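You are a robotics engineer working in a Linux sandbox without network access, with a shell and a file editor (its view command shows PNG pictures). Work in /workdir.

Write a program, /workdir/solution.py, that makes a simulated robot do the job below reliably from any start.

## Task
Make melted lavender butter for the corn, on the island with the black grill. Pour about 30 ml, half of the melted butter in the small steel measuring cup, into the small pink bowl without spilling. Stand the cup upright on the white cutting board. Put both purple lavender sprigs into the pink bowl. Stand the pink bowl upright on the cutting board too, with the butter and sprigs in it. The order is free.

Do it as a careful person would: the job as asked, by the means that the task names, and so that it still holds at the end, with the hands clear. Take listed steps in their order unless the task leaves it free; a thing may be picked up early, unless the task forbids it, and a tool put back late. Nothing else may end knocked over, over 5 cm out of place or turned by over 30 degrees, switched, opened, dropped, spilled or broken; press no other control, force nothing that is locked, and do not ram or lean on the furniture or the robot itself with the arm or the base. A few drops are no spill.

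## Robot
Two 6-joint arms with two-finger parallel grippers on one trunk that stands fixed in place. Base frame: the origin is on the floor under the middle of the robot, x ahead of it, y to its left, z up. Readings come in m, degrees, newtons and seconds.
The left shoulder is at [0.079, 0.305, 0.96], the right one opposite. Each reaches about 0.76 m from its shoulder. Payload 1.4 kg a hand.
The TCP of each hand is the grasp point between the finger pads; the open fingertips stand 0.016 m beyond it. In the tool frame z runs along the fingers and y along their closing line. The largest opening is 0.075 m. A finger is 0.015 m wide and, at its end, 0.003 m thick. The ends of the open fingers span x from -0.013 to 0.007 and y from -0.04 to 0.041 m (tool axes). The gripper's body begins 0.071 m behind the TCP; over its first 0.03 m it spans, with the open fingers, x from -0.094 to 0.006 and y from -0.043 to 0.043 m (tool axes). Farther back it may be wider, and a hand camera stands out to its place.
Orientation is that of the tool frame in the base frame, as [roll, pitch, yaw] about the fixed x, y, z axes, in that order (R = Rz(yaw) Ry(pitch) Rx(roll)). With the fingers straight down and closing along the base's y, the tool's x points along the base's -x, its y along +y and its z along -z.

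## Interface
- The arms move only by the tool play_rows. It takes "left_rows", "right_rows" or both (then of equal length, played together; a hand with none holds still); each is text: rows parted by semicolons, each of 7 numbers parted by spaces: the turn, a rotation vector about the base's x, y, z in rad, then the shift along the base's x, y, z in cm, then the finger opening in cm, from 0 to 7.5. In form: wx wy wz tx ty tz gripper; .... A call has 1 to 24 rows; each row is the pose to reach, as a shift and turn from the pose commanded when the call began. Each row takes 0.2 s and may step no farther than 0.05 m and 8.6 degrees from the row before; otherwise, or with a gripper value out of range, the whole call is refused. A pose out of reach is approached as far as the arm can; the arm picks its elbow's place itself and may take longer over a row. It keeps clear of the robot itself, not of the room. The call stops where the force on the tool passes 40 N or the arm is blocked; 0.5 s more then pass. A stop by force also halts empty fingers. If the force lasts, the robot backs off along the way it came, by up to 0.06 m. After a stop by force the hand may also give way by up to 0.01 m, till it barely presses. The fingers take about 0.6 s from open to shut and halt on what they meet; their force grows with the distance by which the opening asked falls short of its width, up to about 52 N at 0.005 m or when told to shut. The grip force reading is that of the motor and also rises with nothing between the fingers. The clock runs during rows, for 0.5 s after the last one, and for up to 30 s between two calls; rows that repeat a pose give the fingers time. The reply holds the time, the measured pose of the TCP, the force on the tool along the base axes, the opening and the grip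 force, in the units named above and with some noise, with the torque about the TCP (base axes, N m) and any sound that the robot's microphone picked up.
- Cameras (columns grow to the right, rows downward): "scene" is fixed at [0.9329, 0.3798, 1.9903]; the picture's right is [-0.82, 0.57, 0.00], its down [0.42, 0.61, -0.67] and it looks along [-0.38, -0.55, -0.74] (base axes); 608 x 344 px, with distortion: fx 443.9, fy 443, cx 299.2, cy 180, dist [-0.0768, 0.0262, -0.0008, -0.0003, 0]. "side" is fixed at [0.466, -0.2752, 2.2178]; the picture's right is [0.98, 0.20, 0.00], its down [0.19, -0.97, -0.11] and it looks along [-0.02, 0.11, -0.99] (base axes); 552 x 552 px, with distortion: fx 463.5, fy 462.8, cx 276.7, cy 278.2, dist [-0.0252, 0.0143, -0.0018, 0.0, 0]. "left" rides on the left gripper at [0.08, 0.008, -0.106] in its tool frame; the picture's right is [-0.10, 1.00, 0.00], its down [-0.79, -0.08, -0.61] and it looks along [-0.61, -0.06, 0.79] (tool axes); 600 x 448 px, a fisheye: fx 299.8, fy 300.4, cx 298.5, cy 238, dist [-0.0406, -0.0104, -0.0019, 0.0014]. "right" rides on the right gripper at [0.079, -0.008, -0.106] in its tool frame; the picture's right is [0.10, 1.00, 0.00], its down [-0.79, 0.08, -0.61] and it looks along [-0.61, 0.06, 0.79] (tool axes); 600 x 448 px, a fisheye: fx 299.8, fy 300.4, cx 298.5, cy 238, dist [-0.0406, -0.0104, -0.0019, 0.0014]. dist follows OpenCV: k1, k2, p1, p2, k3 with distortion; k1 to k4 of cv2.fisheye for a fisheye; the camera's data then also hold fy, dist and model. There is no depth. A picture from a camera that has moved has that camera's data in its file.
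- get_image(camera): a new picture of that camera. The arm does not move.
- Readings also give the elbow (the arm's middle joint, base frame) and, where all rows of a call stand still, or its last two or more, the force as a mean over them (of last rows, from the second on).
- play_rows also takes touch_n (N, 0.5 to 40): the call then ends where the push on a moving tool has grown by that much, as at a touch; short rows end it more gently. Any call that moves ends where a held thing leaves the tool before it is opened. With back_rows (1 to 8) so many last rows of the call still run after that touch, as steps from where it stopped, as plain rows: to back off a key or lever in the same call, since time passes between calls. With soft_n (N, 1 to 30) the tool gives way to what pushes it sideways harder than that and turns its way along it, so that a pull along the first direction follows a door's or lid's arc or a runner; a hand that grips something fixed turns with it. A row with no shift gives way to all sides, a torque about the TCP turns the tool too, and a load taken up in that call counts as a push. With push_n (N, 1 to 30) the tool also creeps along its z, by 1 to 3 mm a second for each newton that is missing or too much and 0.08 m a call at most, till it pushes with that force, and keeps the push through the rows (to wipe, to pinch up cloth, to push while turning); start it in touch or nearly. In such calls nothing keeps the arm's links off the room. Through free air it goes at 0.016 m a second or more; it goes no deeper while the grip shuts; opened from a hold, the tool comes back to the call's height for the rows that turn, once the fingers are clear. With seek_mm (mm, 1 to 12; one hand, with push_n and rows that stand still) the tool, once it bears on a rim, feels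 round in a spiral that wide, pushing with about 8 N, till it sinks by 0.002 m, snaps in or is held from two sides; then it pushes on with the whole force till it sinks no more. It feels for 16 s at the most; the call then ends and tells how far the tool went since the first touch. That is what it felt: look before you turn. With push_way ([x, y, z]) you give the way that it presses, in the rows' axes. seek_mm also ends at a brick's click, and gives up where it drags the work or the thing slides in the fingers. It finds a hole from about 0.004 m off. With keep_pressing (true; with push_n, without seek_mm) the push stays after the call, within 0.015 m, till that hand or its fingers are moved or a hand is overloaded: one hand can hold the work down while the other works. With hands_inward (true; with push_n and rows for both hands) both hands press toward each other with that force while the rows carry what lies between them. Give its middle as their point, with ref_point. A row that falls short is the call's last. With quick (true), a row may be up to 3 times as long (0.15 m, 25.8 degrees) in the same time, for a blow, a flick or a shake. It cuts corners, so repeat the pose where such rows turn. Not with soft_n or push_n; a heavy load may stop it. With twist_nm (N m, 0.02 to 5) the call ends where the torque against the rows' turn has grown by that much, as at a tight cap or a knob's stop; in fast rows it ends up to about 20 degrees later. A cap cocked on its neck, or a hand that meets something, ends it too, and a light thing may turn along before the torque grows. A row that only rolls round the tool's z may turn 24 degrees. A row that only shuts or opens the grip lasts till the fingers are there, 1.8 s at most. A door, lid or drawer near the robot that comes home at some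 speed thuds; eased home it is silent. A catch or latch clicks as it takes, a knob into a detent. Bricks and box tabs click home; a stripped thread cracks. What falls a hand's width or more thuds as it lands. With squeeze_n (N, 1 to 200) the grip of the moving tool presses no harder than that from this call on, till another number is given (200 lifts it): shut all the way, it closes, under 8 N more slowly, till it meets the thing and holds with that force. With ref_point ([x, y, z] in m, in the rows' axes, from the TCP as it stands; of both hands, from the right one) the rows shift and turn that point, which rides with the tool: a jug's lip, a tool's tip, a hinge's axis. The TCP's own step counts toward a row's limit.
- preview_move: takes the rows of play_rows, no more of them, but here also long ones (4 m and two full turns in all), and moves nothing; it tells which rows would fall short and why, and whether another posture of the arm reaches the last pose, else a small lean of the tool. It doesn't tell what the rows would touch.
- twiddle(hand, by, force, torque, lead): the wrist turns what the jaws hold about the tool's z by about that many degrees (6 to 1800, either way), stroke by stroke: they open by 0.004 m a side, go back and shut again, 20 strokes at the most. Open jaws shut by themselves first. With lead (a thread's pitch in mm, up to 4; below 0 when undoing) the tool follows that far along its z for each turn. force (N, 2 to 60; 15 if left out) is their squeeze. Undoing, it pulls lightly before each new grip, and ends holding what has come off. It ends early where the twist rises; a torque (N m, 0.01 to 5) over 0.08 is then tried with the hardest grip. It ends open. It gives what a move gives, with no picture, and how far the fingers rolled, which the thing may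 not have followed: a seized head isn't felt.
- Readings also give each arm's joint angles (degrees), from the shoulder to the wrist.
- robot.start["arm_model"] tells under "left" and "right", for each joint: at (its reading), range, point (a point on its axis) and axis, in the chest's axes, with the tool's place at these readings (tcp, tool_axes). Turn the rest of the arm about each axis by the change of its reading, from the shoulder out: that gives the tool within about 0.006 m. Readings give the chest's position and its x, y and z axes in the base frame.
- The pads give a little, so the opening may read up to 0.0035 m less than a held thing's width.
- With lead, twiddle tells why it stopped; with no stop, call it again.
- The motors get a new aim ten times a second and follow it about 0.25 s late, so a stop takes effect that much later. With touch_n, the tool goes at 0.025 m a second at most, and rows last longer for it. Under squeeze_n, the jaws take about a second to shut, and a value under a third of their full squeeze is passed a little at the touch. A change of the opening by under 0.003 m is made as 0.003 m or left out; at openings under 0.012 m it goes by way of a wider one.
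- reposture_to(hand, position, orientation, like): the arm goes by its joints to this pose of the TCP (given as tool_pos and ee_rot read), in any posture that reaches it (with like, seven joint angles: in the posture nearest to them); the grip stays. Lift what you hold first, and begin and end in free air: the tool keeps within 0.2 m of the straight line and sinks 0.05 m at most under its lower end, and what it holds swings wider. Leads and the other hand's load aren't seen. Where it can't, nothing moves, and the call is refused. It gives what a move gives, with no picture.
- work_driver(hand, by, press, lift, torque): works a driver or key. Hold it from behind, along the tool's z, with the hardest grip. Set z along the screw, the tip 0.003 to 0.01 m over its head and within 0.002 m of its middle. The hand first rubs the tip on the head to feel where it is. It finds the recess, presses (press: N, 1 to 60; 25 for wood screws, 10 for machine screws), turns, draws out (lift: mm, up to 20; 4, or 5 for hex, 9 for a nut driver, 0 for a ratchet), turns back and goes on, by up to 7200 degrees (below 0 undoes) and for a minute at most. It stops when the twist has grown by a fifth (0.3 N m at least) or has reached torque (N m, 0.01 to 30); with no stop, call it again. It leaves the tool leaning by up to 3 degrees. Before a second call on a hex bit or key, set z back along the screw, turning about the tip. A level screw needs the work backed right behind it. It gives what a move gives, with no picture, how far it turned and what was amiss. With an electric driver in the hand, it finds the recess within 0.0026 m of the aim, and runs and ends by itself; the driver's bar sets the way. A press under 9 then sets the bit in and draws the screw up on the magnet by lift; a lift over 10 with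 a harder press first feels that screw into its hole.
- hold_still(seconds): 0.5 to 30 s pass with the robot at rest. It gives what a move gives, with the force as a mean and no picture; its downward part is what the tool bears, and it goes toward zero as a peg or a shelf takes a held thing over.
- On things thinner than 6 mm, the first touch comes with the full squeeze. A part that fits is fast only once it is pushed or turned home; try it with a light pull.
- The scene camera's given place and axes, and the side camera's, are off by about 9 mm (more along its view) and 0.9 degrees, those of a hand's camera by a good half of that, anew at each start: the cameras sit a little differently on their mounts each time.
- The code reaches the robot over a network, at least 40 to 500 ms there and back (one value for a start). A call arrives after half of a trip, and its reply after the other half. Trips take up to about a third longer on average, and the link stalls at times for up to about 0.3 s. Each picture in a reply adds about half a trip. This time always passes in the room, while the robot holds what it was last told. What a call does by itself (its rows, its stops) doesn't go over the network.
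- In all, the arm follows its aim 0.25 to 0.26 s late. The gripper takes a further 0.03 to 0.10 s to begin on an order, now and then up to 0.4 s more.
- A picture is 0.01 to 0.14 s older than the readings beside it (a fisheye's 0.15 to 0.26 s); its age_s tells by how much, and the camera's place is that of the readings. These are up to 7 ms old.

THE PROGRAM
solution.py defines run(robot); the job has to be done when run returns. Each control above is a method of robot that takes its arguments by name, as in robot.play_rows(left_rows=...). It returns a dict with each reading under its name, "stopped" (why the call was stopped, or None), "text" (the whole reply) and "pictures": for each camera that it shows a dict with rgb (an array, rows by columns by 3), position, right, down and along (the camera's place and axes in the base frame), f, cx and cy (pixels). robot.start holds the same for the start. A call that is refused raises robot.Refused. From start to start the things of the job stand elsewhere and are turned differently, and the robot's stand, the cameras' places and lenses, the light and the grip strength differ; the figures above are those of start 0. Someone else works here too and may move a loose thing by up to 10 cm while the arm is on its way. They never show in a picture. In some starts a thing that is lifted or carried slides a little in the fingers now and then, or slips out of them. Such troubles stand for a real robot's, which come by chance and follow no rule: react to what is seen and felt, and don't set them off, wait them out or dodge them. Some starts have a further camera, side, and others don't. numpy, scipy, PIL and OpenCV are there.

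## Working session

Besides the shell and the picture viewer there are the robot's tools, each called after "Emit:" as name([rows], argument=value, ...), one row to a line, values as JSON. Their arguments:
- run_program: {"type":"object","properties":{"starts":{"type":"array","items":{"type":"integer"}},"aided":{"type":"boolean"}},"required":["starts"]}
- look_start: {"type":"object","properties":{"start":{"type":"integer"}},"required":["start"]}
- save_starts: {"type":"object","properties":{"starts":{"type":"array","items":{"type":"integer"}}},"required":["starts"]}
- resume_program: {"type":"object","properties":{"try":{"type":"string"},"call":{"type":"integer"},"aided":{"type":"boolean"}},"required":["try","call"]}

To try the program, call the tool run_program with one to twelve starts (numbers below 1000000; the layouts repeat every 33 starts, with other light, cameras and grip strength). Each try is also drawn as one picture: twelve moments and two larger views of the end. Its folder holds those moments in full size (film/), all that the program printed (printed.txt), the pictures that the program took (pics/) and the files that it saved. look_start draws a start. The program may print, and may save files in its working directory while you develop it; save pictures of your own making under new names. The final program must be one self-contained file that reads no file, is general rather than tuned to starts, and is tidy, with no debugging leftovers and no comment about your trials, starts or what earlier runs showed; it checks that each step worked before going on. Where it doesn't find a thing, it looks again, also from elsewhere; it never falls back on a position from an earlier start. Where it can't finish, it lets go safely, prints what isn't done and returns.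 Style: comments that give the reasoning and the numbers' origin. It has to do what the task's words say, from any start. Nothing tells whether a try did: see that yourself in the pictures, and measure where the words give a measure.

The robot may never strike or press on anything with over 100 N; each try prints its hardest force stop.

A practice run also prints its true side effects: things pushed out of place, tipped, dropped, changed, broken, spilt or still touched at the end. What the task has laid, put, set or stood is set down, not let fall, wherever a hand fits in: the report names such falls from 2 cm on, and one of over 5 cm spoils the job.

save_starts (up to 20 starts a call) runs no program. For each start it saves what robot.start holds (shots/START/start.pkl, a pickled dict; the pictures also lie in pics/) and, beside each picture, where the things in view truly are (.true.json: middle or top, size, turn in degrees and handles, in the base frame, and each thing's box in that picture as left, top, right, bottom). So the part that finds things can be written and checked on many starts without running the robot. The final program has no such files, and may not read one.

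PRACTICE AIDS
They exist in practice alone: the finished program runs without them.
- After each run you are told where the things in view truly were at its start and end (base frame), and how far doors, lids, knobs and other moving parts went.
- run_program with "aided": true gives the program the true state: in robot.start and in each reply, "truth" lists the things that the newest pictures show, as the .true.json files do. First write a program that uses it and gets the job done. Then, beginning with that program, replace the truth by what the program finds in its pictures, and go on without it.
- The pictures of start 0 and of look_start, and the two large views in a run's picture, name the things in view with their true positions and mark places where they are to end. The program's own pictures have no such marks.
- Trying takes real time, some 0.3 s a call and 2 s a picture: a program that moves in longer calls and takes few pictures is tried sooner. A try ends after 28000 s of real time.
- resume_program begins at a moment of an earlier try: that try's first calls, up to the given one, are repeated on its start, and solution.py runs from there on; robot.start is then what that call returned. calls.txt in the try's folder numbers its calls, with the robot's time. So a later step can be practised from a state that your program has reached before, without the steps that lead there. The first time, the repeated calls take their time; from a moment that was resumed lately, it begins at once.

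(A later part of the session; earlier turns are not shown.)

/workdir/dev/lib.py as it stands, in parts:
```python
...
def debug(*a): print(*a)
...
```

Emit:
resume_program(try="113_start506", call=120)

```text
start 506: the program ran to its end; ended at 253 s after 2 calls; force stops 0; side effects: lavender sprig is still touched; picture: runs/121_start506/film.png
truly, at the start (base frame, m): measuring cup middle [0.474, -0.272, 0.946], turned -104.0 degrees; small bowl middle [0.482, -0.064, 0.957], turned -90.0 degrees; cutting board top [0.716, -0.302, 0.924], turned 90.0 degrees; lavender sprig middle [0.328, -0.052, 0.924], turned 55.0 degrees; pink bowl top [0.482, -0.064, 0.927], turned -90.0 degrees; lavender sprig middle [0.393, -0.162, 0.924], turned -91.0 degrees; dish towel middle [0.449, -0.604, 0.938], its own corners [[0.524, -0.567, 0.934], [0.523, -0.638, 0.927], [0.542, -0.637, 0.939], [0.554, -0.59, 0.926]], 20% lying open; teaspoon middle [0.325, -0.233, 0.928], turned -83.0 degrees; jar cap middle [0.525, -0.509, 1.032], turned 117.0 degrees; electric grill cord middle [0.449, 0.634, 0.93]; lavender jar middle [0.525, -0.509, 0.976], turned 117.0 degrees; corn cob middle [0.428, 0.198, 1.077], turned -90.0 degrees; corn cob middle [0.504, 0.226, 1.076], turned 90.0 degrees; grill plate middle [0.542, 0.228, 1.048], turned 90.0 degrees; chicken thigh middle [0.603, 0.318, 1.066]; electric grill plug middle [0.4, 0.833, 1.015], turned 0.0 degrees
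truly, at the end (base frame, m): measuring cup middle [0.608, -0.412, 0.95], turned -148.0 degrees; small bowl middle [0.482, -0.064, 0.957], turned -90.0 degrees; cutting board top [0.716, -0.302, 0.924], turned 90.0 degrees; lavender sprig middle [0.323, -0.051, 0.95], turned 56.0 degrees; pink bowl top [0.482, -0.064, 0.927], turned -90.0 degrees; lavender sprig middle [0.393, -0.162, 0.924], turned -91.0 degrees; teaspoon middle [0.325, -0.233, 0.928], turned -83.0 degrees; electric grill cord middle [0.449, 0.634, 0.93]; corn cob middle [0.428, 0.198, 1.077], turned -90.0 degrees; chicken drumstick middle [0.579, 0.146, 1.066]; corn cob middle [0.504, 0.226, 1.076], turned 90.0 degrees; electric grill middle [0.542, 0.228, 0.98], turned 90.0 degrees; grill plate middle [0.542, 0.228, 1.048], turned 90.0 degrees; chicken thigh middle [0.652, 0.141, 1.065]; chicken thigh middle [0.603, 0.318, 1.066]; electric grill plug middle [0.4, 0.833, 1.015], turned 0.0 degrees
47/26 47/26
```

```bash
cd /workdir; cat > solution.py <<'E'
def run(robot):
    t=[robot.start['t']]
    def g(o,n=3,z=0):
        r=robot.play_rows(right_rows="; ".join(f"0 0 0 0 0 {z*(k+1)/n:.3f} {o}" for k in range(n)), squeeze_n=200)
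        d=r['t']-t[0]; t[0]=r['t']
        return f"{r['right_width']*1e4:.0f}/{r['right_gripper_force']:.0f}"+("S" if r['stopped'] else "")+f"({d:.1f})"
    out=[]
    for k in range(4):
        out.append(g(0.22)); g(1.3)
    print(*out)
E
cut -d' ' -f2 runs/120_start506/calls.txt | tail -43 | awk 'NR>1{printf "%.1f ", $1-p} {p=$1}'
```

```text
1.8 1.2 1.9 1.3 1.9 1.3 1.9 1.3 1.2 1.4 1.3 1.5 1.3 1.2 1.4 1.3 1.4 1.3 1.2 1.3 1.4 1.4 1.3 1.4 1.3 1.4 1.3 1.4 1.4 1.3 1.2 1.3 1.4 1.3 1.4 1.4 1.3 1.4 1.3 1.2 1.3 1.4 
```

Emit:
resume_program(try="113_start506", call=120)

```text
start 506: the program ran to its end; ended at 262 s after 8 calls; force stops 0; side effects: lavender sprig broken; picture: runs/122_start506/film.png
truly, at the start (base frame, m): measuring cup middle [0.474, -0.272, 0.946], turned -104.0 degrees; small bowl middle [0.482, -0.064, 0.957], turned -90.0 degrees; cutting board top [0.716, -0.302, 0.924], turned 90.0 degrees; lavender sprig middle [0.328, -0.052, 0.924], turned 55.0 degrees; pink bowl top [0.482, -0.064, 0.927], turned -90.0 degrees; lavender sprig middle [0.393, -0.162, 0.924], turned -91.0 degrees; dish towel middle [0.449, -0.604, 0.938], its own corners [[0.524, -0.567, 0.934], [0.523, -0.638, 0.927], [0.542, -0.637, 0.939], [0.554, -0.59, 0.926]], 20% lying open; teaspoon middle [0.325, -0.233, 0.928], turned -83.0 degrees; jar cap middle [0.525, -0.509, 1.032], turned 117.0 degrees; electric grill cord middle [0.449, 0.634, 0.93]; lavender jar middle [0.525, -0.509, 0.976], turned 117.0 degrees; corn cob middle [0.428, 0.198, 1.077], turned -90.0 degrees; corn cob middle [0.504, 0.226, 1.076], turned 90.0 degrees; grill plate middle [0.542, 0.228, 1.048], turned 90.0 degrees; chicken thigh middle [0.603, 0.318, 1.066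]; electric grill plug middle [0.4, 0.833, 1.015], turned 0.0 degrees
truly, at the end (base frame, m): measuring cup middle [0.608, -0.412, 0.95], turned -148.0 degrees; small bowl middle [0.482, -0.064, 0.957], turned -90.0 degrees; cutting board top [0.716, -0.302, 0.924], turned 90.0 degrees; lavender sprig middle [0.325, -0.05, 0.924], turned 57.0 degrees; pink bowl top [0.482, -0.064, 0.927], turned -90.0 degrees; lavender sprig middle [0.393, -0.162, 0.924], turned -91.0 degrees; teaspoon middle [0.325, -0.233, 0.928], turned -83.0 degrees; electric grill cord middle [0.449, 0.634, 0.93]; corn cob middle [0.428, 0.198, 1.077], turned -90.0 degrees; chicken drumstick middle [0.579, 0.146, 1.066]; corn cob middle [0.504, 0.226, 1.076], turned 90.0 degrees; electric grill middle [0.542, 0.228, 0.98], turned 90.0 degrees; grill plate middle [0.542, 0.228, 1.048], turned 90.0 degrees; chicken thigh middle [0.652, 0.141, 1.065]; chicken thigh middle [0.603, 0.318, 1.066]; electric grill plug middle [0.4, 0.833, 1.015], turned 0.0 degrees
47/26(1.8) 43/18(1.9) 40/14(1.9) 40/15(1.9)
```

```bash
cd /workdir; cat > /tmp/cyc.py <<'E'
import numpy as np
class H:
    def __init__(s, robot):
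        s.robot=robot; s.r=robot.start; s.o=1.3; s.p0=np.array(s.r['right_tool_pos']); s.dt=0
    def rows(s, rows, **k):
        t=s.r['t']
        s.r=s.robot.play_rows(right_rows="; ".join(f"0 0 0 {x:.3f} {y:.3f} {z:.3f} {o}" for x,y,z,o in rows), **k); s.o=rows[-1][3]
        s.dt=s.r['t']-t
        return s.show()
    def show(s): return f"{s.r['right_width']*1e4:.0f}/{s.r['right_gripper_force']:.0f}"+("S" if s.r['stopped'] else "")
    @property
    def z(s): return s.r['right_tool_pos'][2]
    @property
    def w(s): return s.r['right_width']*1e3
    @property
    def f(s): return s.r['right_gripper_force']
    def g(s,o,sq=200,n=3): return s.rows([(0,0,0,o)]*n, squeeze_n=sq)
    def press(s):
        for _ in range(5):
            h=s.z; s.rows([(0,0,0,s.o)]*4, push_n=3, push_way=[0,0,-1])
            if h-s.z<0.004: return
    def ease(s):
        rest=s.z
        for _ in range(4):
            if s.z<rest+0.0005: s.rows([(0,0,0.2,s.o)])
        if s.z>rest+0.0015: s.press()
    def lift(s,z=1.5): return s.rows([(0,0,z*k/3,s.o) for k in (1,2,3)])
    def again(s):
        s.g(2.0)
        d=100*(s.p0-s.r['right_tool_pos']); s.rows([(0.5*d[0],0.5*d[1],0,2.0)])
        s.press(); s.g(1.3); s.press(); s.ease()
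E
cp /tmp/cyc.py solution.py; cat >> solution.py <<'E'
def run(robot):
    h=H(robot); out=[]
    for k in range(25):
        a=[h.g(0.86),h.g(0.54),h.g(0.23)][1:]
        a.append(h.lift()); out.append(">".join(a)); h.again()
    print(" | ".join(out)); print(np.round(h.r['right_tool_pos']-h.p0,4))
E
```

```text
(no output)
```

Emit:
resume_program(try="113_start506", call=120)

```text
start 506: the program ran to its end; ended at 677 s after 374 calls; force stops 0; side effects: lavender sprig on the floor; lavender sprig broken; lavender sprig was dropped, not set down; lavender sprig was let fall 89 cm into its place; picture: runs/123_start506/film.png
truly, at the start (base frame, m): measuring cup middle [0.474, -0.272, 0.946], turned -104.0 degrees; small bowl middle [0.482, -0.064, 0.957], turned -90.0 degrees; cutting board top [0.716, -0.302, 0.924], turned 90.0 degrees; lavender sprig middle [0.328, -0.052, 0.924], turned 55.0 degrees; pink bowl top [0.482, -0.064, 0.927], turned -90.0 degrees; lavender sprig middle [0.393, -0.162, 0.924], turned -91.0 degrees; dish towel middle [0.449, -0.604, 0.938], its own corners [[0.524, -0.567, 0.934], [0.523, -0.638, 0.927], [0.542, -0.637, 0.939], [0.554, -0.59, 0.926]], 20% lying open; teaspoon middle [0.325, -0.233, 0.928], turned -83.0 degrees; jar cap middle [0.525, -0.509, 1.032], turned 117.0 degrees; electric grill cord middle [0.449, 0.634, 0.93]; lavender jar middle [0.525, -0.509, 0.976], turned 117.0 degrees; corn cob middle [0.428, 0.198, 1.077], turned -90.0 degrees; corn cob middle [0.504, 0.226, 1.076], turned 90.0 degrees; grill plate middle [0.542, 0.228, 1.048], turned 90.0 degrees; chicken thigh middle [0.603, 0.318, 1.066]; electric grill plug middle [0.4, 0.833, 1.015], turned 0.0 degrees
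truly, at the end (base frame, m): measuring cup middle [0.608, -0.412, 0.95], turned -148.0 degrees; small bowl middle [0.482, -0.064, 0.957], turned -90.0 degrees; cutting board top [0.716, -0.302, 0.924], turned 90.0 degrees; lavender sprig middle [0.185, -0.055, 0.031], turned -145.0 degrees; pink bowl top [0.482, -0.064, 0.927], turned -90.0 degrees; lavender sprig middle [0.393, -0.162, 0.924], turned -91.0 degrees; teaspoon middle [0.325, -0.233, 0.928], turned -83.0 degrees; electric grill cord middle [0.449, 0.634, 0.93]; corn cob middle [0.428, 0.198, 1.077], turned -90.0 degrees; chicken drumstick middle [0.579, 0.146, 1.066]; corn cob middle [0.504, 0.226, 1.076], turned 90.0 degrees; electric grill middle [0.542, 0.228, 0.98], turned 90.0 degrees; grill plate middle [0.542, 0.228, 1.048], turned 90.0 degrees; chicken thigh middle [0.652, 0.141, 1.065]; chicken thigh middle [0.603, 0.318, 1.066]; electric grill plug middle [0.4, 0.833, 1.015], turned 0.0 degrees
50/37S>50/25>50/25 | 58/8>47/22>47/23 | 61/0>40/18>43/20 | 50/2>40/15>40/15 | 65/0>40/15>40/15 | 54/0>40/12>40/13 | 54/0>40/14>40/14 | 47/1>40/11>40/10 | 50/0>36/14>36/13 | 47/0>40/11>40/10 | 50/0>29/60>36/10 | 47/0>36/11>36/10 | 43/0>32/11>29/60 | 47/0>25/60>25/60 | 47/0>36/8>36/8 | 65/0>32/12>32/12 | 54/0>36/10>36/10 | 58/0>25/60>25/60 | 43/0>36/8>36/8 | 61/0>36/10>36/9 | 65/28>54/27>54/28 | 61/6>50/24>50/25 | 43/51>47/20>47/19 | 58/0>14/0>14/0 | 54/0>14/0>14/0
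[ 0.0007  0.0016 -0.0002]
```

```bash
cd /workdir; cp dev/final_v12.py solution.py; for b in $(ls runs | cut -d_ -f1 | uniq | awk '$1>=70 && $1<=89'); do n=$(cat runs/${b}_*/printed.txt | grep -c "width"); [ $n -gt 0 ] && { f=$(ls -d runs/${b}_* | head -1); echo -n "$b ($(grep -A4 'arm.grip(0.013)' $f/solution.py | grep -c ease_off)$(grep -c 'def ease_off' $f/solution.py)): "; cat runs/${b}_*/printed.txt | grep " width\|^width" | awk '{printf "%d ", $NF*10000}'; echo; }; done; grep -h "width" runs/08*_*/printed.txt | head -3
```

```text
(no output)
```

```bash
cd /workdir; for b in $(ls runs | cut -d_ -f1 | uniq | awk '$1>=55 && $1<=89'); do f=$(ls -d runs/${b}_* | head -1); echo "$b n=$(ls -d runs/${b}_* | wc -l) $(basename $f) dbg=$(grep -c "debug(" $f/solution.py) ease=$(grep -c 'def ease_off' $f/solution.py) w=$(cat runs/${b}_*/printed.txt | grep -c width)"; done
```

```text
055 n=1 055_start440 dbg=36 ease=0 w=0
056 n=1 056_start440 dbg=36 ease=0 w=0
057 n=1 057_start440 dbg=36 ease=0 w=0
058 n=1 058_start440 dbg=36 ease=0 w=0
059 n=1 059_start440 dbg=36 ease=0 w=0
060 n=1 060_start440 dbg=36 ease=0 w=0
061 n=1 061_start440 dbg=36 ease=0 w=0
062 n=1 062_start440 dbg=36 ease=0 w=0
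063 n=12 063_start436 dbg=36 ease=0 w=0
064 n=1 064_start440 dbg=0 ease=0 w=0
065 n=1 065_start440 dbg=0 ease=0 w=0
066 n=1 066_start440 dbg=0 ease=0 w=0
067 n=1 067_start440 dbg=36 ease=0 w=0
068 n=1 068_start440 dbg=36 ease=0 w=0
069 n=1 069_start440 dbg=36 ease=0 w=0
070 n=1 070_start440 dbg=36 ease=0 w=0
071 n=1 071_start440 dbg=0 ease=0 w=0
072 n=1 072_start440 dbg=36 ease=0 w=0
073 n=1 073_start440 dbg=0 ease=0 w=0
074 n=1 074_start440 dbg=0 ease=0 w=0
075 n=1 075_start440 dbg=0 ease=0 w=0
076 n=1 076_start440 dbg=0 ease=0 w=0
077 n=1 077_start440 dbg=0 ease=0 w=0
078 n=1 078_start440 dbg=0 ease=0 w=0
079 n=1 079_start440 dbg=0 ease=0 w=0
080 n=12 080_start452 dbg=38 ease=1 w=0
081 n=1 081_start461 dbg=38 ease=1 w=0
082 n=12 082_start464 dbg=0 ease=1 w=0
083 n=1 083_start471 dbg=0 ease=0 w=0
084 n=1 084_start471 dbg=0 ease=0 w=0
085 n=1 085_start471 dbg=0 ease=0 w=0
086 n=1 086_start471 dbg=0 ease=0 w=0
087 n=3 087_start464 dbg=38 ease=1 w=0
088 n=12 088_start476 dbg=38 ease=1 w=0
089 n=12 089_start488 dbg=0 ease=1 w=0
```

```bash
cd /workdir; ls runs/080_start452; grep -n "def debug" -A8 runs/088_start476/solution.py; head -c 600 runs/088_start476/printed.txt; ls runs/088_start476
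```

```text
calls.txt
film
film.png
log.txt
my_v000.pkl
my_v001.pkl
my_v002.pkl
my_v003.pkl
my_v004.pkl
my_v005.pkl
my_v006.pkl
my_v007.pkl
my_v008.pkl
my_v009.pkl
my_v010.pkl
my_v011.pkl
my_v012.pkl
my_v013.pkl
my_v014.pkl
my_v015.pkl
my_v016.pkl
my_v017.pkl
my_v018.pkl
my_v019.pkl
my_v020.pkl
my_v021.pkl
my_v022.pkl
my_v023.pkl
my_v024.pkl
my_v025.pkl
my_v026.pkl
my_v027.pkl
my_v028.pkl
my_v029.pkl
my_v030.pkl
my_v031.pkl
my_v032.pkl
my_v033.pkl
my_v034.pkl
my_v035.pkl
my_v036.pkl
my_v037.pkl
my_v038.pkl
my_v039.pkl
my_v040.pkl
my_v041.pkl
my_v042.pkl
my_v043.pkl
my_v044.pkl
my_v045.pkl
my_v046.pkl
my_v047.pkl
pics
printed.txt
solution.py
2329:def debug(*a): print(f'[{_T[0]:.0f}s cpu {_time.process_time()-_T[1]:.0f} v{len(_V)}]',*[round(float(x),4) if isinstance(x,float) else x for x in a],file=open('log.txt','a'))
2330-_note=Arm.note
2331-def _n(self,reply): _note(self,reply); _T[0]=reply['t']
2332-Arm.note=_n
2333-_look=Eye.look
2334-def _l(self):
2335-    v=_look(self); c=copy.copy(v); c.image=v.image.astype(np.uint8); d=dict(c.__dict__,width=self.arm.width,tool=self.arm.pose,load=None if self.arm.load is None else self.arm.load.pose,at=dict(self.arm.world.at),sprigs=list(self.arm.world.sprigs),board=self.arm.world.board,grill=self.arm.world.grill,mount=self.mount,offsets=self.arm.offsets,side=self.arm.side,posts=self.arm.world.posts)
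2336-    d['image']=cv2.imencode('.png',c.image)[1]; d['clear']=np.packbits(v.clear); _pickle.dump(d,open(f'my_v{len(_V):03d}.pkl','wb')); _V.append(0); return v
2337-Eye.look=_l
calls.txt
film
film.png
log.txt
my_v000.pkl
my_v001.pkl
my_v002.pkl
my_v003.pkl
my_v004.pkl
my_v005.pkl
my_v006.pkl
my_v007.pkl
my_v008.pkl
my_v009.pkl
my_v010.pkl
my_v011.pkl
my_v012.pkl
my_v013.pkl
my_v014.pkl
my_v015.pkl
my_v016.pkl
my_v017.pkl
my_v018.pkl
my_v019.pkl
my_v020.pkl
my_v021.pkl
my_v022.pkl
my_v023.pkl
my_v024.pkl
my_v025.pkl
my_v026.pkl
my_v027.pkl
my_v028.pkl
my_v029.pkl
my_v030.pkl
my_v031.pkl
my_v032.pkl
my_v033.pkl
my_v034.pkl
my_v035.pkl
my_v036.pkl
my_v037.pkl
my_v038.pkl
my_v039.pkl
my_v040.pkl
my_v041.pkl
pics
printed.txt
solution.py
```

```bash
cd /workdir; for b in $(ls runs | cut -d_ -f1 | uniq | awk '$1>=30 && $1<=89'); do [ $(ls -d runs/${b}_* | wc -l) -ge 10 ] || continue; f=$(ls -d runs/${b}_* | head -1); echo -n "$b $(grep -B3 "debug('width'" $f/solution.py | grep -o "grip([^)]*)" | tr '\n' ' '): "; cat runs/${b}_*/log.txt 2>/dev/null | grep "\] width" | awk '{printf "%d ", $NF*10000+0.5}'; echo; done
```

```text
031 grip(0) grip(0, 6) : 57 60 0 65 56 59 59 41 67 66 60 62 74 53 48 62 53 67 63 55 67 57 64 60 57 68 61 58 68 76 68 64 60 55 61 38 53 61 54 65 61 70 62 66 53 61 51 61 0 49 53 
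032 grip(0) grip(0, 6) : 67 63 63 69 50 53 57 69 51 53 53 65 58 70 73 60 61 61 56 56 65 74 52 52 46 65 62 68 37 61 68 66 53 46 57 66 61 54 64 62 51 51 70 59 57 61 68 74 63 61 59 
034 grip(0) grip(0, 6) : 70 61 51 72 60 60 68 59 59 61 65 68 65 61 65 53 61 54 66 75 65 58 51 71 59 59 56 58 58 58 70 72 58 62 73 53 63 56 73 58 62 62 76 51 54 60 50 
040 grip(0) grip(0, 6) : 67 64 71 39 58 58 58 70 77 59 59 65 75 65 58 58 53 56 59 59 60 67 60 65 73 76 62 59 76 58 54 56 61 75 53 52 65 55 64 55 70 51 62 62 76 65 62 65 70 
041 grip(0) grip(0, 6) : 82 65 61 48 77 61 60 58 61 58 61 58 61 54 50 73 65 62 62 50 74 56 59 56 68 65 61 68 57 61 72 61 52 60 60 68 63 59 60 69 70 50 57 65 70 62 7 53 77 
044 grip(0) grip(0, 6) : 55 60 60 70 76 65 59 73 54 61 61 58 65 63 61 72 53 53 61 54 63 60 48 63 53 61 53 68 62 48 64 48 51 51 62 66 76 58 61 61 70 60 55 0 40 36 61 
063 grip(0, 6) : 66 61 56 53 51 65 61 65 62 62 55 40 35 57 55 25 63 54 56 46 54 40 56 58 
080 grip(0, 6) : 53 59 65 61 65 47 61 59 53 53 50 58 64 57 53 61 60 55 0 55 67 61 67 62 
082 : 
088 grip(0, 6) : 57 70 61 62 57 50 55 60 48 52 60 56 0 65 54 57 63 59 59 62 60 58 61 62 35 
089 : 
```

```bash
cd /workdir; cp /tmp/cyc.py solution.py; cat >> solution.py <<'E'
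from PIL import Image
def run(robot):
    h=H(robot)
    def pic(n):
        robot.hold_still(seconds=0.6)
        Image.fromarray(robot.get_image(camera="right")["pictures"]["right"]["rgb"]).save(f"my_{n}.png")
    pic("before"); print("z", h.z, h.g(0,6)); pic("held")
    h.g(1.6); pic("open")
    for k in range(3):
        h.g(1.3); h.press(); z=h.z; print("pressed", z, h.g(0,6), h.z, end=" ; ")
        h.g(1.3); h.press(); h.ease(); z=h.z; print("eased", z, h.g(0,6), h.z)
    print(h.lift(3)); pic("lifted")
E
```

```text
(no output)
```

Emit:
resume_program(try="113_start506", call=152)

```text
start 506: the program ran to its end; ended at 347 s after 41 calls; force stops 0; side effects: lavender sprig broken; lavender sprig is still touched; picture: runs/124_start506/film.png
truly, at the start (base frame, m): measuring cup middle [0.474, -0.272, 0.946], turned -104.0 degrees; small bowl middle [0.482, -0.064, 0.957], turned -90.0 degrees; cutting board top [0.716, -0.302, 0.924], turned 90.0 degrees; lavender sprig middle [0.328, -0.052, 0.924], turned 55.0 degrees; pink bowl top [0.482, -0.064, 0.927], turned -90.0 degrees; lavender sprig middle [0.393, -0.162, 0.924], turned -91.0 degrees; dish towel middle [0.449, -0.604, 0.938], its own corners [[0.524, -0.567, 0.934], [0.523, -0.638, 0.927], [0.542, -0.637, 0.939], [0.554, -0.59, 0.926]], 20% lying open; teaspoon middle [0.325, -0.233, 0.928], turned -83.0 degrees; jar cap middle [0.525, -0.509, 1.032], turned 117.0 degrees; electric grill cord middle [0.449, 0.634, 0.93]; lavender jar middle [0.525, -0.509, 0.976], turned 117.0 degrees; corn cob middle [0.428, 0.198, 1.077], turned -90.0 degrees; corn cob middle [0.504, 0.226, 1.076], turned 90.0 degrees; grill plate middle [0.542, 0.228, 1.048], turned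 90.0 degrees; chicken thigh middle [0.603, 0.318, 1.066]; electric grill plug middle [0.4, 0.833, 1.015], turned 0.0 degrees
truly, at the end (base frame, m): measuring cup middle [0.608, -0.412, 0.95], turned -148.0 degrees; small bowl middle [0.482, -0.064, 0.957], turned -90.0 degrees; cutting board top [0.716, -0.302, 0.924], turned 90.0 degrees; lavender sprig middle [0.482, -0.067, 0.96], turned 63.0 degrees; pink bowl top [0.482, -0.064, 0.927], turned -90.0 degrees; lavender sprig middle [0.392, -0.163, 0.945], turned -93.0 degrees; teaspoon middle [0.325, -0.233, 0.928], turned -83.0 degrees; electric grill cord middle [0.449, 0.634, 0.93]; corn cob middle [0.428, 0.198, 1.077], turned -90.0 degrees; cutting board middle [0.716, -0.302, 0.922], turned 89.0 degrees; chicken drumstick middle [0.579, 0.146, 1.066]; corn cob middle [0.504, 0.226, 1.076], turned 90.0 degrees; lavender jar middle [0.525, -0.509, 0.976], turned 117.0 degrees; jar cap middle [0.525, -0.509, 1.032], turned 117.0 degrees; grill plate middle [0.542, 0.228, 1.048], turned 90.0 degrees; chicken thigh middle [0.603, 0.318, 1.066]
z 0.935 29/51
pressed 0.9349 22/9 0.9346 ; eased 0.935 22/10 0.9349
pressed 0.9346 22/10 0.9345 ; eased 0.9351 22/10 0.9351
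pressed 0.9347 22/9 0.9346 ; eased 0.9349 22/10 0.9345
22/10
```

```bash
cd /workdir/runs/124_start506; python3 -c "
from PIL import Image
ims=[Image.open(f'my_{n}.png') for n in ('before','held','open','lifted')]
W=Image.new('RGB',(1600,900))
for i,im in enumerate(ims): W.paste(im.crop((200,170,400,395)).resize((400,450),Image.LANCZOS),(400*i,0)); W.paste(im.resize((400,299)),(400*i,455))
W.crop((0,0,1600,760)).save('/tmp/my_cmp.png')"
```

```text
(no output)
```

View /tmp/my_cmp.png

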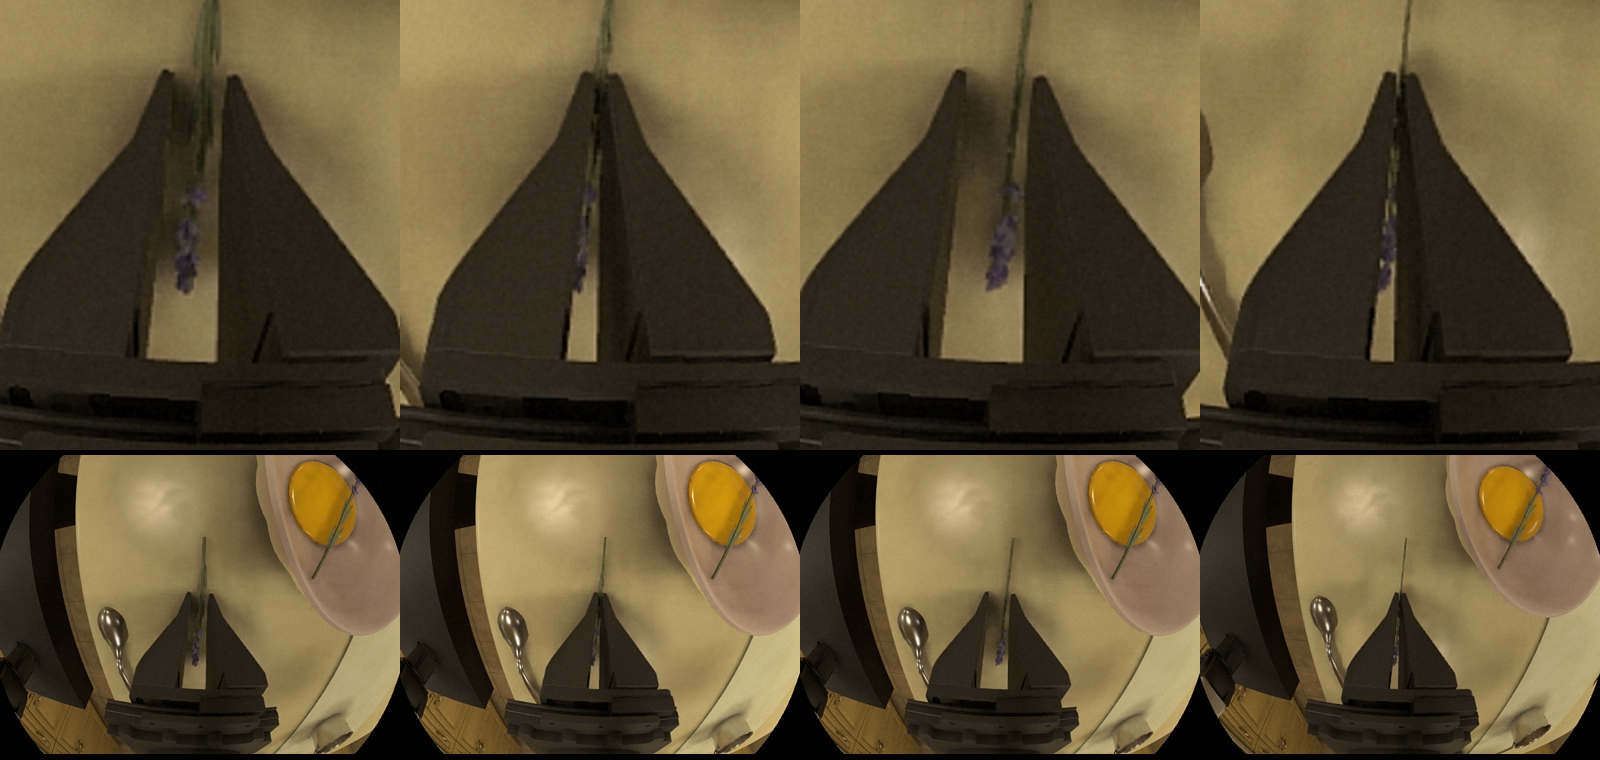

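```bash
cd /workdir; cp /tmp/cyc.py solution.py; cat >> solution.py <<'E'
def run(robot):
    h=H(robot); out=[]
    for k in range(25):
        out.append(h.g(0,6)+f"({h.dt:.1f})")
        if h.w<3.7: break
        h.g(1.3)
    print(*out)
E
```

```text
(no output)
```

Emit:
resume_program(try="113_start506", call=120)

```text
start 506: the program ran to its end; ended at 329 s after 50 calls; force stops 0; side effects: none; picture: runs/125_start506/film.png
truly, at the start (base frame, m): measuring cup middle [0.474, -0.272, 0.946], turned -104.0 degrees; small bowl middle [0.482, -0.064, 0.957], turned -90.0 degrees; cutting board top [0.716, -0.302, 0.924], turned 90.0 degrees; lavender sprig middle [0.328, -0.052, 0.924], turned 55.0 degrees; pink bowl top [0.482, -0.064, 0.927], turned -90.0 degrees; lavender sprig middle [0.393, -0.162, 0.924], turned -91.0 degrees; dish towel middle [0.449, -0.604, 0.938], its own corners [[0.524, -0.567, 0.934], [0.523, -0.638, 0.927], [0.542, -0.637, 0.939], [0.554, -0.59, 0.926]], 20% lying open; teaspoon middle [0.325, -0.233, 0.928], turned -83.0 degrees; jar cap middle [0.525, -0.509, 1.032], turned 117.0 degrees; electric grill cord middle [0.449, 0.634, 0.93]; lavender jar middle [0.525, -0.509, 0.976], turned 117.0 degrees; corn cob middle [0.428, 0.198, 1.077], turned -90.0 degrees; corn cob middle [0.504, 0.226, 1.076], turned 90.0 degrees; grill plate middle [0.542, 0.228, 1.048], turned 90.0 degrees; chicken thigh middle [0.603, 0.318, 1.066]; electric grill plug middle [0.4, 0.833, 1.015], turned 0.0 degrees
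truly, at the end (base frame, m): measuring cup middle [0.608, -0.412, 0.95], turned -148.0 degrees; small bowl middle [0.482, -0.064, 0.957], turned -90.0 degrees; cutting board top [0.716, -0.302, 0.924], turned 90.0 degrees; lavender sprig middle [0.325, -0.05, 0.924], turned 56.0 degrees; pink bowl top [0.482, -0.064, 0.927], turned -90.0 degrees; lavender sprig middle [0.393, -0.162, 0.924], turned -91.0 degrees; teaspoon middle [0.325, -0.233, 0.928], turned -83.0 degrees; electric grill cord middle [0.449, 0.634, 0.93]; corn cob middle [0.428, 0.198, 1.077], turned -90.0 degrees; chicken drumstick middle [0.579, 0.146, 1.066]; corn cob middle [0.504, 0.226, 1.076], turned 90.0 degrees; electric grill middle [0.542, 0.228, 0.98], turned 90.0 degrees; grill plate middle [0.542, 0.228, 1.048], turned 90.0 degrees; chicken thigh middle [0.652, 0.141, 1.065]; chicken thigh middle [0.603, 0.318, 1.066]; electric grill plug middle [0.4, 0.833, 1.015], turned 0.0 degrees
61/24(1.5) 65/9(1.6) 65/10(2.1) 65/10(2.1) 65/9(2.1) 65/9(2.0) 65/10(2.0) 65/10(1.6) 65/9(2.1) 65/10(1.6) 65/9(1.6) 65/10(2.0) 65/9(2.0) 65/9(2.0) 65/9(2.1) 65/10(1.6) 61/10(1.4) 65/10(2.0) 65/10(2.0) 61/10(1.6) 65/10(2.1) 65/10(1.6) 65/10(1.6) 65/10(2.1) 65/10(2.0)
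```

```bash
cd /workdir; cat >> /tmp/cyc.py <<'E'
    def side(s, d):
        from scipy.spatial.transform import Rotation
        y=Rotation.from_euler("xyz", s.r['right_ee_rot'], degrees=True).as_matrix()[:,1]; y[2]=0; y/=np.linalg.norm(y)
        s.g(2.8); goal=np.array(s.r['right_tool_pos'])+d*y; s.lift(1.0)
        for _ in range(4):
            e=(goal-s.r['right_tool_pos'])*100
            if np.hypot(*e[:2])<0.12: break
            s.rows([(e[0]*k/2,e[1]*k/2,0,2.8) for k in (1,2)])
        s.press()
        return 1000*(d+(s.r['right_tool_pos']-goal)@y)
E
cp /tmp/cyc.py solution.py; cat >> solution.py <<'E'
def run(robot):
    h=H(robot); out=[h.g(0,6)]
    for d in (3,-3,3,-3,5,-5,5,-5,7,-7,7,-7,9,-9,9,-9):
        e=h.side(d/1000); h.g(1.3); h.press(); h.ease()
        out.append(f"[{e:.0f}] "+h.g(0,6))
        if h.w<3.7: break
    print(*out)
E
```

```text
(no output)
```

Emit:
resume_program(try="113_start506", call=120)

```text
start 506: the program ran to its end; ended at 483 s after 206 calls; force stops 0; side effects: lavender sprig broken; lavender sprig is still touched; picture: runs/126_start506/film.png
truly, at the start (base frame, m): measuring cup middle [0.474, -0.272, 0.946], turned -104.0 degrees; small bowl middle [0.482, -0.064, 0.957], turned -90.0 degrees; cutting board top [0.716, -0.302, 0.924], turned 90.0 degrees; lavender sprig middle [0.328, -0.052, 0.924], turned 55.0 degrees; pink bowl top [0.482, -0.064, 0.927], turned -90.0 degrees; lavender sprig middle [0.393, -0.162, 0.924], turned -91.0 degrees; dish towel middle [0.449, -0.604, 0.938], its own corners [[0.524, -0.567, 0.934], [0.523, -0.638, 0.927], [0.542, -0.637, 0.939], [0.554, -0.59, 0.926]], 20% lying open; teaspoon middle [0.325, -0.233, 0.928], turned -83.0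 degrees; jar cap middle [0.525, -0.509, 1.032], turned 117.0 degrees; electric grill cord middle [0.449, 0.634, 0.93]; lavender jar middle [0.525, -0.509, 0.976], turned 117.0 degrees; corn cob middle [0.428, 0.198, 1.077], turned -90.0 degrees; corn cob middle [0.504, 0.226, 1.076], turned 90.0 degrees; grill plate middle [0.542, 0.228, 1.048], turned 90.0 degrees; chicken thigh middle [0.603, 0.318, 1.066]; electric grill plug middle [0.4, 0.833, 1.015], turned 0.0 degrees
truly, at the end (base frame, m): measuring cup middle [0.608, -0.412, 0.95], turned -148.0 degrees; small bowl middle [0.482, -0.064, 0.957], turned -90.0 degrees; cutting board top [0.716, -0.302, 0.924], turned 90.0 degrees; lavender sprig middle [0.324, -0.052, 0.925], turned 55.0 degrees; pink bowl top [0.482, -0.064, 0.927], turned -90.0 degrees; lavender sprig middle [0.393, -0.162, 0.924], turned -91.0 degrees; teaspoon middle [0.325, -0.233, 0.928], turned -83.0 degrees; corn cob middle [0.428, 0.198, 1.077], turned -90.0 degrees; electric grill cord middle [0.449, 0.634, 0.93]; chicken drumstick middle [0.579, 0.146, 1.066]; corn cob middle [0.504, 0.226, 1.076], turned 90.0 degrees; electric grill middle [0.542, 0.228, 0.98], turned 90.0 degrees; grill plate middle [0.542, 0.228, 1.048], turned 90.0 degrees; chicken thigh middle [0.652, 0.141, 1.065]; chicken thigh middle [0.603, 0.318, 1.066]; electric grill plug middle [0.4, 0.833, 1.015], turned 0.0 degrees
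61/24 [2] 65/9 [-3] 65/10 [2] 65/9 [-3] 65/10 [6] 65/10 [-6] 61/10 [5] 61/9 [-6] 61/10 [7] 61/9 [-7] 50/8 [7] 50/8 [-7] 50/6 [10] 54/4 [-9] 43/10 [10] 43/10 [-10] 40/10
```

```bash
cd /workdir; sed -n 113,128p runs/089_start490/calls.txt | tr '\n' ';'; cp /tmp/cyc.py solution.py; cat >> solution.py <<'E'
from PIL import Image
def run(robot):
    h=H(robot); print(h.w)
    def pic(n):
        robot.hold_still(seconds=0.6)
        Image.fromarray(robot.get_image(camera="right")["pictures"]["right"]["rgb"]).save(f"my_{n}.png")
    pic("a"); h.g(1.3); pic("b"); h.press(); h.ease(); pic("c"); print(h.g(0,6)); pic("d")
E
```

```text
113 233.4 s hold_still;114 233.4 s get_image;115 236.4 s play_rows;116 237.2 s play_rows;117 238.2 s play_rows;118 239.2 s play_rows;119 240.6 s play_rows;120 242.0 s play_rows;121 243.4 s play_rows;122 244.8 s play_rows;123 246.2 s play_rows;124 246.9 s play_rows;125 247.8 s play_rows;126 248.6 s play_rows;127 249.4 s play_rows;128 250.8 s play_rows;
```

Emit:
resume_program(try="113_start506", call=146)

```text
start 506: the program ran to its end; ended at 308 s after 15 calls; force stops 0; side effects: lavender sprig is still touched; picture: runs/127_start506/film.png
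truly, at the start (base frame, m): measuring cup middle [0.474, -0.272, 0.946], turned -104.0 degrees; small bowl middle [0.482, -0.064, 0.957], turned -90.0 degrees; cutting board top [0.716, -0.302, 0.924], turned 90.0 degrees; lavender sprig middle [0.328, -0.052, 0.924], turned 55.0 degrees; pink bowl top [0.482, -0.064, 0.927], turned -90.0 degrees; lavender sprig middle [0.393, -0.162, 0.924], turned -91.0 degrees; dish towel middle [0.449, -0.604, 0.938], its own corners [[0.524, -0.567, 0.934], [0.523, -0.638, 0.927], [0.542, -0.637, 0.939], [0.554, -0.59, 0.926]], 20% lying open; teaspoon middle [0.325, -0.233, 0.928], turned -83.0 degrees; jar cap middle [0.525, -0.509, 1.032], turned 117.0 degrees; electric grill cord middle [0.449, 0.634, 0.93]; lavender jar middle [0.525, -0.509, 0.976], turned 117.0 degrees; corn cob middle [0.428, 0.198, 1.077], turned -90.0 degrees; corn cob middle [0.504, 0.226, 1.076], turned 90.0 degrees; grill plate middle [0.542, 0.228, 1.048], turned 90.0 degrees; chicken thigh middle [0.603, 0.318, 1.066]; electric grill plug middle [0.4, 0.833, 1.015], turned 0.0 degrees
truly, at the end (base frame, m): measuring cup middle [0.608, -0.412, 0.95], turned -148.0 degrees; small bowl middle [0.482, -0.064, 0.957], turned -90.0 degrees; cutting board top [0.716, -0.302, 0.924], turned 90.0 degrees; lavender sprig middle [0.482, -0.067, 0.96], turned 63.0 degrees; pink bowl top [0.482, -0.064, 0.927], turned -90.0 degrees; lavender sprig middle [0.392, -0.162, 0.925], turned -93.0 degrees; teaspoon middle [0.325, -0.233, 0.928], turned -83.0 degrees; electric grill cord middle [0.449, 0.634, 0.93]; corn cob middle [0.428, 0.198, 1.077], turned -90.0 degrees; cutting board middle [0.716, -0.302, 0.922], turned 89.0 degrees; corn cob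 middle [0.504, 0.226, 1.076], turned 90.0 degrees; chicken drumstick middle [0.579, 0.146, 1.066]; lavender jar middle [0.525, -0.509, 0.976], turned 117.0 degrees; grill plate middle [0.542, 0.228, 1.048], turned 90.0 degrees; jar cap middle [0.525, -0.509, 1.032], turned 117.0 degrees; chicken thigh middle [0.603, 0.318, 1.066]
28.1
50/9
```

Emit:
resume_program(try="089_start490", call=120)

```text
start 490: the program ran to its end; ended at 256 s after 15 calls; force stops 0; side effects: lavender sprig is still touched; picture: runs/128_start490/film.png
truly, at the start (base frame, m): measuring cup middle [0.442, -0.53, 0.946], turned -99.0 degrees; small bowl middle [0.484, -0.242, 0.957], turned 90.0 degrees; cutting board top [0.716, -0.452, 0.924], turned 90.0 degrees; lavender sprig middle [0.326, -0.182, 0.924], turned -172.0 degrees; pink bowl top [0.484, -0.242, 0.927], turned 90.0 degrees; lavender sprig middle [0.363, -0.21, 0.924], turned -180.0 degrees; teaspoon middle [0.325, -0.383, 0.928], turned -83.0 degrees; electric grill cord middle [0.449, 0.484, 0.93]; corn cob middle [0.428, 0.048, 1.077], turned -90.0 degrees; corn cob middle [0.504, 0.076, 1.076], turned 90.0 degrees; grill plate middle [0.542, 0.078, 1.048], turned 90.0 degrees; chicken thigh middle [0.603, 0.168, 1.066]; electric grill middle [0.542, 0.078, 0.98], turned 90.0 degrees; jar cap middle [0.525, -0.659, 1.032], turned 117.0 degrees; lavender jar middle [0.525, -0.659, 0.976], turned 117.0 degrees; tongs middle [0.647, 0.385, 0.935], turned -170.0 degrees
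truly, at the end (base frame, m): measuring cup middle [0.644, -0.548, 0.95], turned -116.0 degrees; small bowl middle [0.484, -0.242, 0.957], turned 90.0 degrees; cutting board top [0.716, -0.452, 0.924], turned 90.0 degrees; lavender sprig middle [0.326, -0.181, 0.925], turned -172.0 degrees; pink bowl top [0.484, -0.242, 0.927], turned 90.0 degrees; lavender sprig middle [0.363, -0.21, 0.924], turned -180.0 degrees; teaspoon middle [0.325, -0.383, 0.928], turned -83.0 degrees; electric grill cord middle [0.449, 0.484, 0.93]; corn cob middle [0.428, 0.048, 1.077], turned -90.0 degrees; corn cob middle [0.504, 0.076, 1.076], turned 90.0 degrees; chicken drumstick middle [0.579, -0.004, 1.066]; grill plate middle [0.542, 0.078, 1.048], turned 90.0 degrees; chicken thigh middle [0.603, 0.168, 1.066]; electric grill middle [0.542, 0.078, 0.98], turned 90.0 degrees; tongs middle [0.647, 0.385, 0.935], turned -170.0 degrees; chicken thigh middle [0.652, -0.009, 1.065]
28.1
50/9
```

```bash
cd /workdir/runs; python3 -c "
from PIL import Image
W=Image.new('RGB',(1600,800))
for j,r in enumerate(('127_start506','128_start490')):
  for i,n in enumerate('abcd'):
    im=Image.open(f'{r}/my_{n}.png'); W.paste(im.crop((230,150,370,290)).resize((400,400),Image.LANCZOS),(400*i,400*j))
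W.save('/tmp/my_cmp.png')"
```

```text
(no output)
```

View /tmp/my_cmp.png

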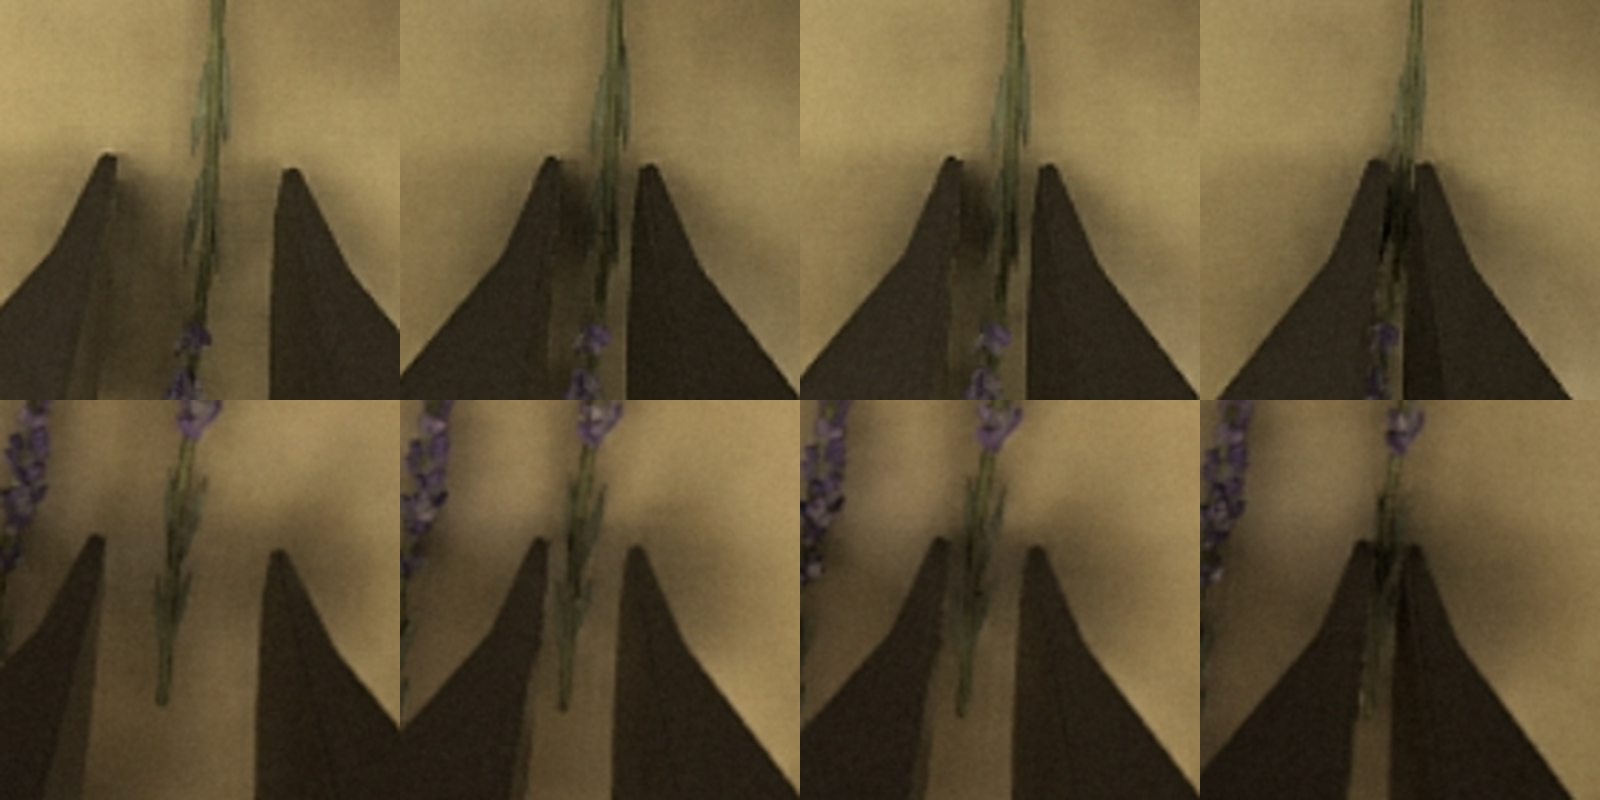

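```bash
cd /workdir; cp dev/final_v12.py solution.py; sed -n 140,235p src/p5_plans.py; grep -n "SPRIG" src/p1*.py; grep -B9 "\] width" runs/088_start476/log.txt | head -12 | cut -c1-220
```

```text
        best = max(best, (worth, grasps[k]), key=lambda plan: plan[0])
    arm.world.at[vessel.name] = pose
    if best[0] < -0.02:
        raise Trouble(f"no grasp on the {vessel.name} will do")
    return best[1]


def sprig_grasps(along, skew, pitch, lean, facing):
    """Poses of the tool, in a sprig's frame, whose lowest corner is level with its underside."""
    poses = turn("x", lean) @ turn("z", facing) @ turn("y", -pitch) @ FINGERS_DOWN
    corners = apply(poses, [(-0.008, 0, FINGERTIP), (0.007, 0, FINGERTIP)])
    lowest = np.take_along_axis(corners, corners[..., 2].argmin(-1)[..., None, None], -2)[..., 0, :]
    tip = np.where(np.abs(pitch)[..., None] < 8, corners.mean(-2), lowest)
    return (shift(along) @ turn("z", skew)
            @ shift(-tip[..., 0], -tip[..., 1], -0.004 - lowest[..., 2]) @ poses)


def over_sprig(arm, tools, share=1.0):
    """Poses on the way up from a sprig; far out it leans back, since the arm reaches less high."""
    out = tools[..., :2, 3] - shoulder(arm.side)[:2]
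    back = out * (np.clip(length(out) - 0.45, 0, 0.04) / length(out))[..., None]
    return shift(-share * back[..., 0], -share * back[..., 1], share * SPRIG_HOVER) @ tools


def sprig_room(eye, sprig, grasps, opening):
    """The room on the way down to a sprig, and how much of the sprig is in sight from above."""
    arm = eye.arm
    tools = np.stack([over_sprig(arm, sprig @ grasps, share) for share in (0, 0.35, 1)], -3)
    room = arm.room(arm.solve(tools), opening, tips_touch=("top",)).min(-1)
    seen = eye.sight(opening)(tools[..., 2, :, :], apply(sprig, SPRIG_BALLS[1:, :3]))
    return room, seen.mean(-1)


def held_sprig(grasp):
    """A sprig as it lies in the fingers, which turn it square to themselves as they shut."""
    along = apply(grasp, [(0, 0, FINGERTIP)])[0, 0]
    skew = wrap(2 * heading(grasp[:2, 1]) - 180) / 2
    return Load(inverse(grasp) @ shift(along) @ turn("z", skew) @ shift(-along), SPRIG_BALLS)


def best_sprig_grasp(eye, sprig, others):
    """Worth and pose of the best grasp on a sprig, with no pull; or None.

    The hand may pitch along the sprig, but hardly lean across it: with one fingertip on the
    worktop, the other would then pass over a stem that is only 6 mm high.
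    """
    choices = grid((-0.012, 0, 0.012, 0.024), np.arange(-30, 31, 15), np.arange(-40, 41, 10),
                   (-8, -4, 0, 4, 8), (0, 180))
    # At a steep pitch the fingers' slanting edges lie low, and must not cross the sprig.
    along, skew, pitch, lean, facing = (a[(choices[1] == 0) | (choices[2] <= 20)] for a in choices)
    grasps = sprig_grasps(along, skew, pitch, lean, facing)
    room, seen = sprig_room(eye, sprig, grasps, SPRIG_OPENING)
    tips = apply(sprig @ grasps, fingertips(SPRIG_OPENING))
    room = np.minimum(room, from_sprigs(tips, others).min(1))
    worth = (np.minimum(room, 0.012) + 0.008 * seen - 0.0005 * np.abs(lean) - 0.1 * np.abs(along)
             - 0.0002 * np.abs(skew) - 0.00005 * np.abs(pitch - 10)
             + eye.arm.random.uniform(0, 0.001, len(room)))
    for k in [k for k in np.argsort(-worth) if room[k] > 0.005][:20]:
        if best_release(eye.arm, held_sprig(grasps[k]).pose, [], sprig @ grasps[k])[0] > 0.006:
            return worth[k], grasps[k], None
    return None


def best_rake(eye, sprig, others):
    """Worth, pose and pull with which the shut fingers bring a sprig into the open; or None.

    Caught in its middle it comes along; caught nearer to one end it also swings round. A slanting
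    pull swings it less, and draws one that lies along the grill out past the corner.
    """
    world, plans = eye.arm.world, []
    # Where there is no room to come down well behind it, leaning fingers drag it by its top.
    pitch, lean, facing, behind = grid(np.arange(-40, 41, 10), np.arange(-40, 41, 5), (0, 180),
                                       (0.015, 0.007))
    before = world.distance(apply(sprig, SPRIG_BALLS[:, :3]), ("top",))
    for along, slant, side in zip(*grid((0, -0.028, 0.028, -0.04, 0.04), (0, -25, 25, -45, 45),
                                        (-1, 1))):
        far = 0.04 if along and abs(slant) < 30 else 0.07
        pull = far * np.r_[direction(90 * side + slant), 0]
        # Friction resists its turning as if it all lay 33 mm from the middle.
        swing = np.degrees(along * pull[1] / (along**2 + 0.033**2))
        after = sprig @ shift(*pull) @ shift(along) @ turn("z", swing) @ shift(-along)
        grasps = shift(y=-behind * side) @ sprig_grasps(along, 0, pitch, lean, facing)
        ends = apply(sprig, [(along, -0.015 * side, 0), pull + [along, 0, 0]])
        # An end that swings against something only slides along it.
        gaps = world.distance(apply(after, SPRIG_BALLS[:, :3]), ("top",))
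        if min(ends[:, 0].min() - 0.012, after[0, 3] - 0.028) < world.edge or gaps.min() < -0.012:
            continue
        room, seen = sprig_room(eye, sprig, grasps, 0)
        room = np.minimum(room, sprig_room(eye, sprig @ shift(*pull), grasps, 0)[0])
        worth = (np.minimum(room, 0.012) + 0.006 * seen + 1.5 * behind - 0.0002 * np.abs(lean)
                 - 0.0001 * np.abs(pitch) + eye.arm.random.uniform(0, 0.001, len(room)))
        best = np.argmax(worth - (room < 0.003))
        if room[best] < 0.003:
            continue
        # A stroke that only gains room, for another stroke, is the last choice.
        gain, then = np.mean(gaps - before), best_sprig_grasp(eye, after, [])
225:SPRIG_BALLS = np.array([(x, 0, 0, 0.004) for x in np.linspace(-0.053, 0.053, 7)])
[236s cpu 57 v24] stood [ 0.0011 -0.0196  0.9998  0.0008  0.0033  0.0108] 0.0042
[248s cpu 58 v26] pool 72 [ 0.0398  0.0006 -0.    ] 0.0004
[248s cpu 58 v26] poured 29.4203 44.9146
[248s cpu 58 v26] STEP move_sprig
[252s cpu 60 v27] hover sprig [-0.0022  0.001   0.    ] 0.0 0.0157 along skew pitch lean [ 7.  0. 10. -0.] None
[257s cpu 62 v28] low look sprig True [0.0026 0.0013 0.    ] 0.0
[267s cpu 62 v28] pressed [ 0.0044 -0.0007  0.0006]
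[270s cpu 62 v28] rest 0.9376 [2.4, 1.2, 6.0]
[273s cpu 62 v28] eased 0.9381 [-3.1, -0.4, -0.4]
[275s cpu 62 v28] width 0.0057
--
[281s cpu 62 v28] over 0.092
```

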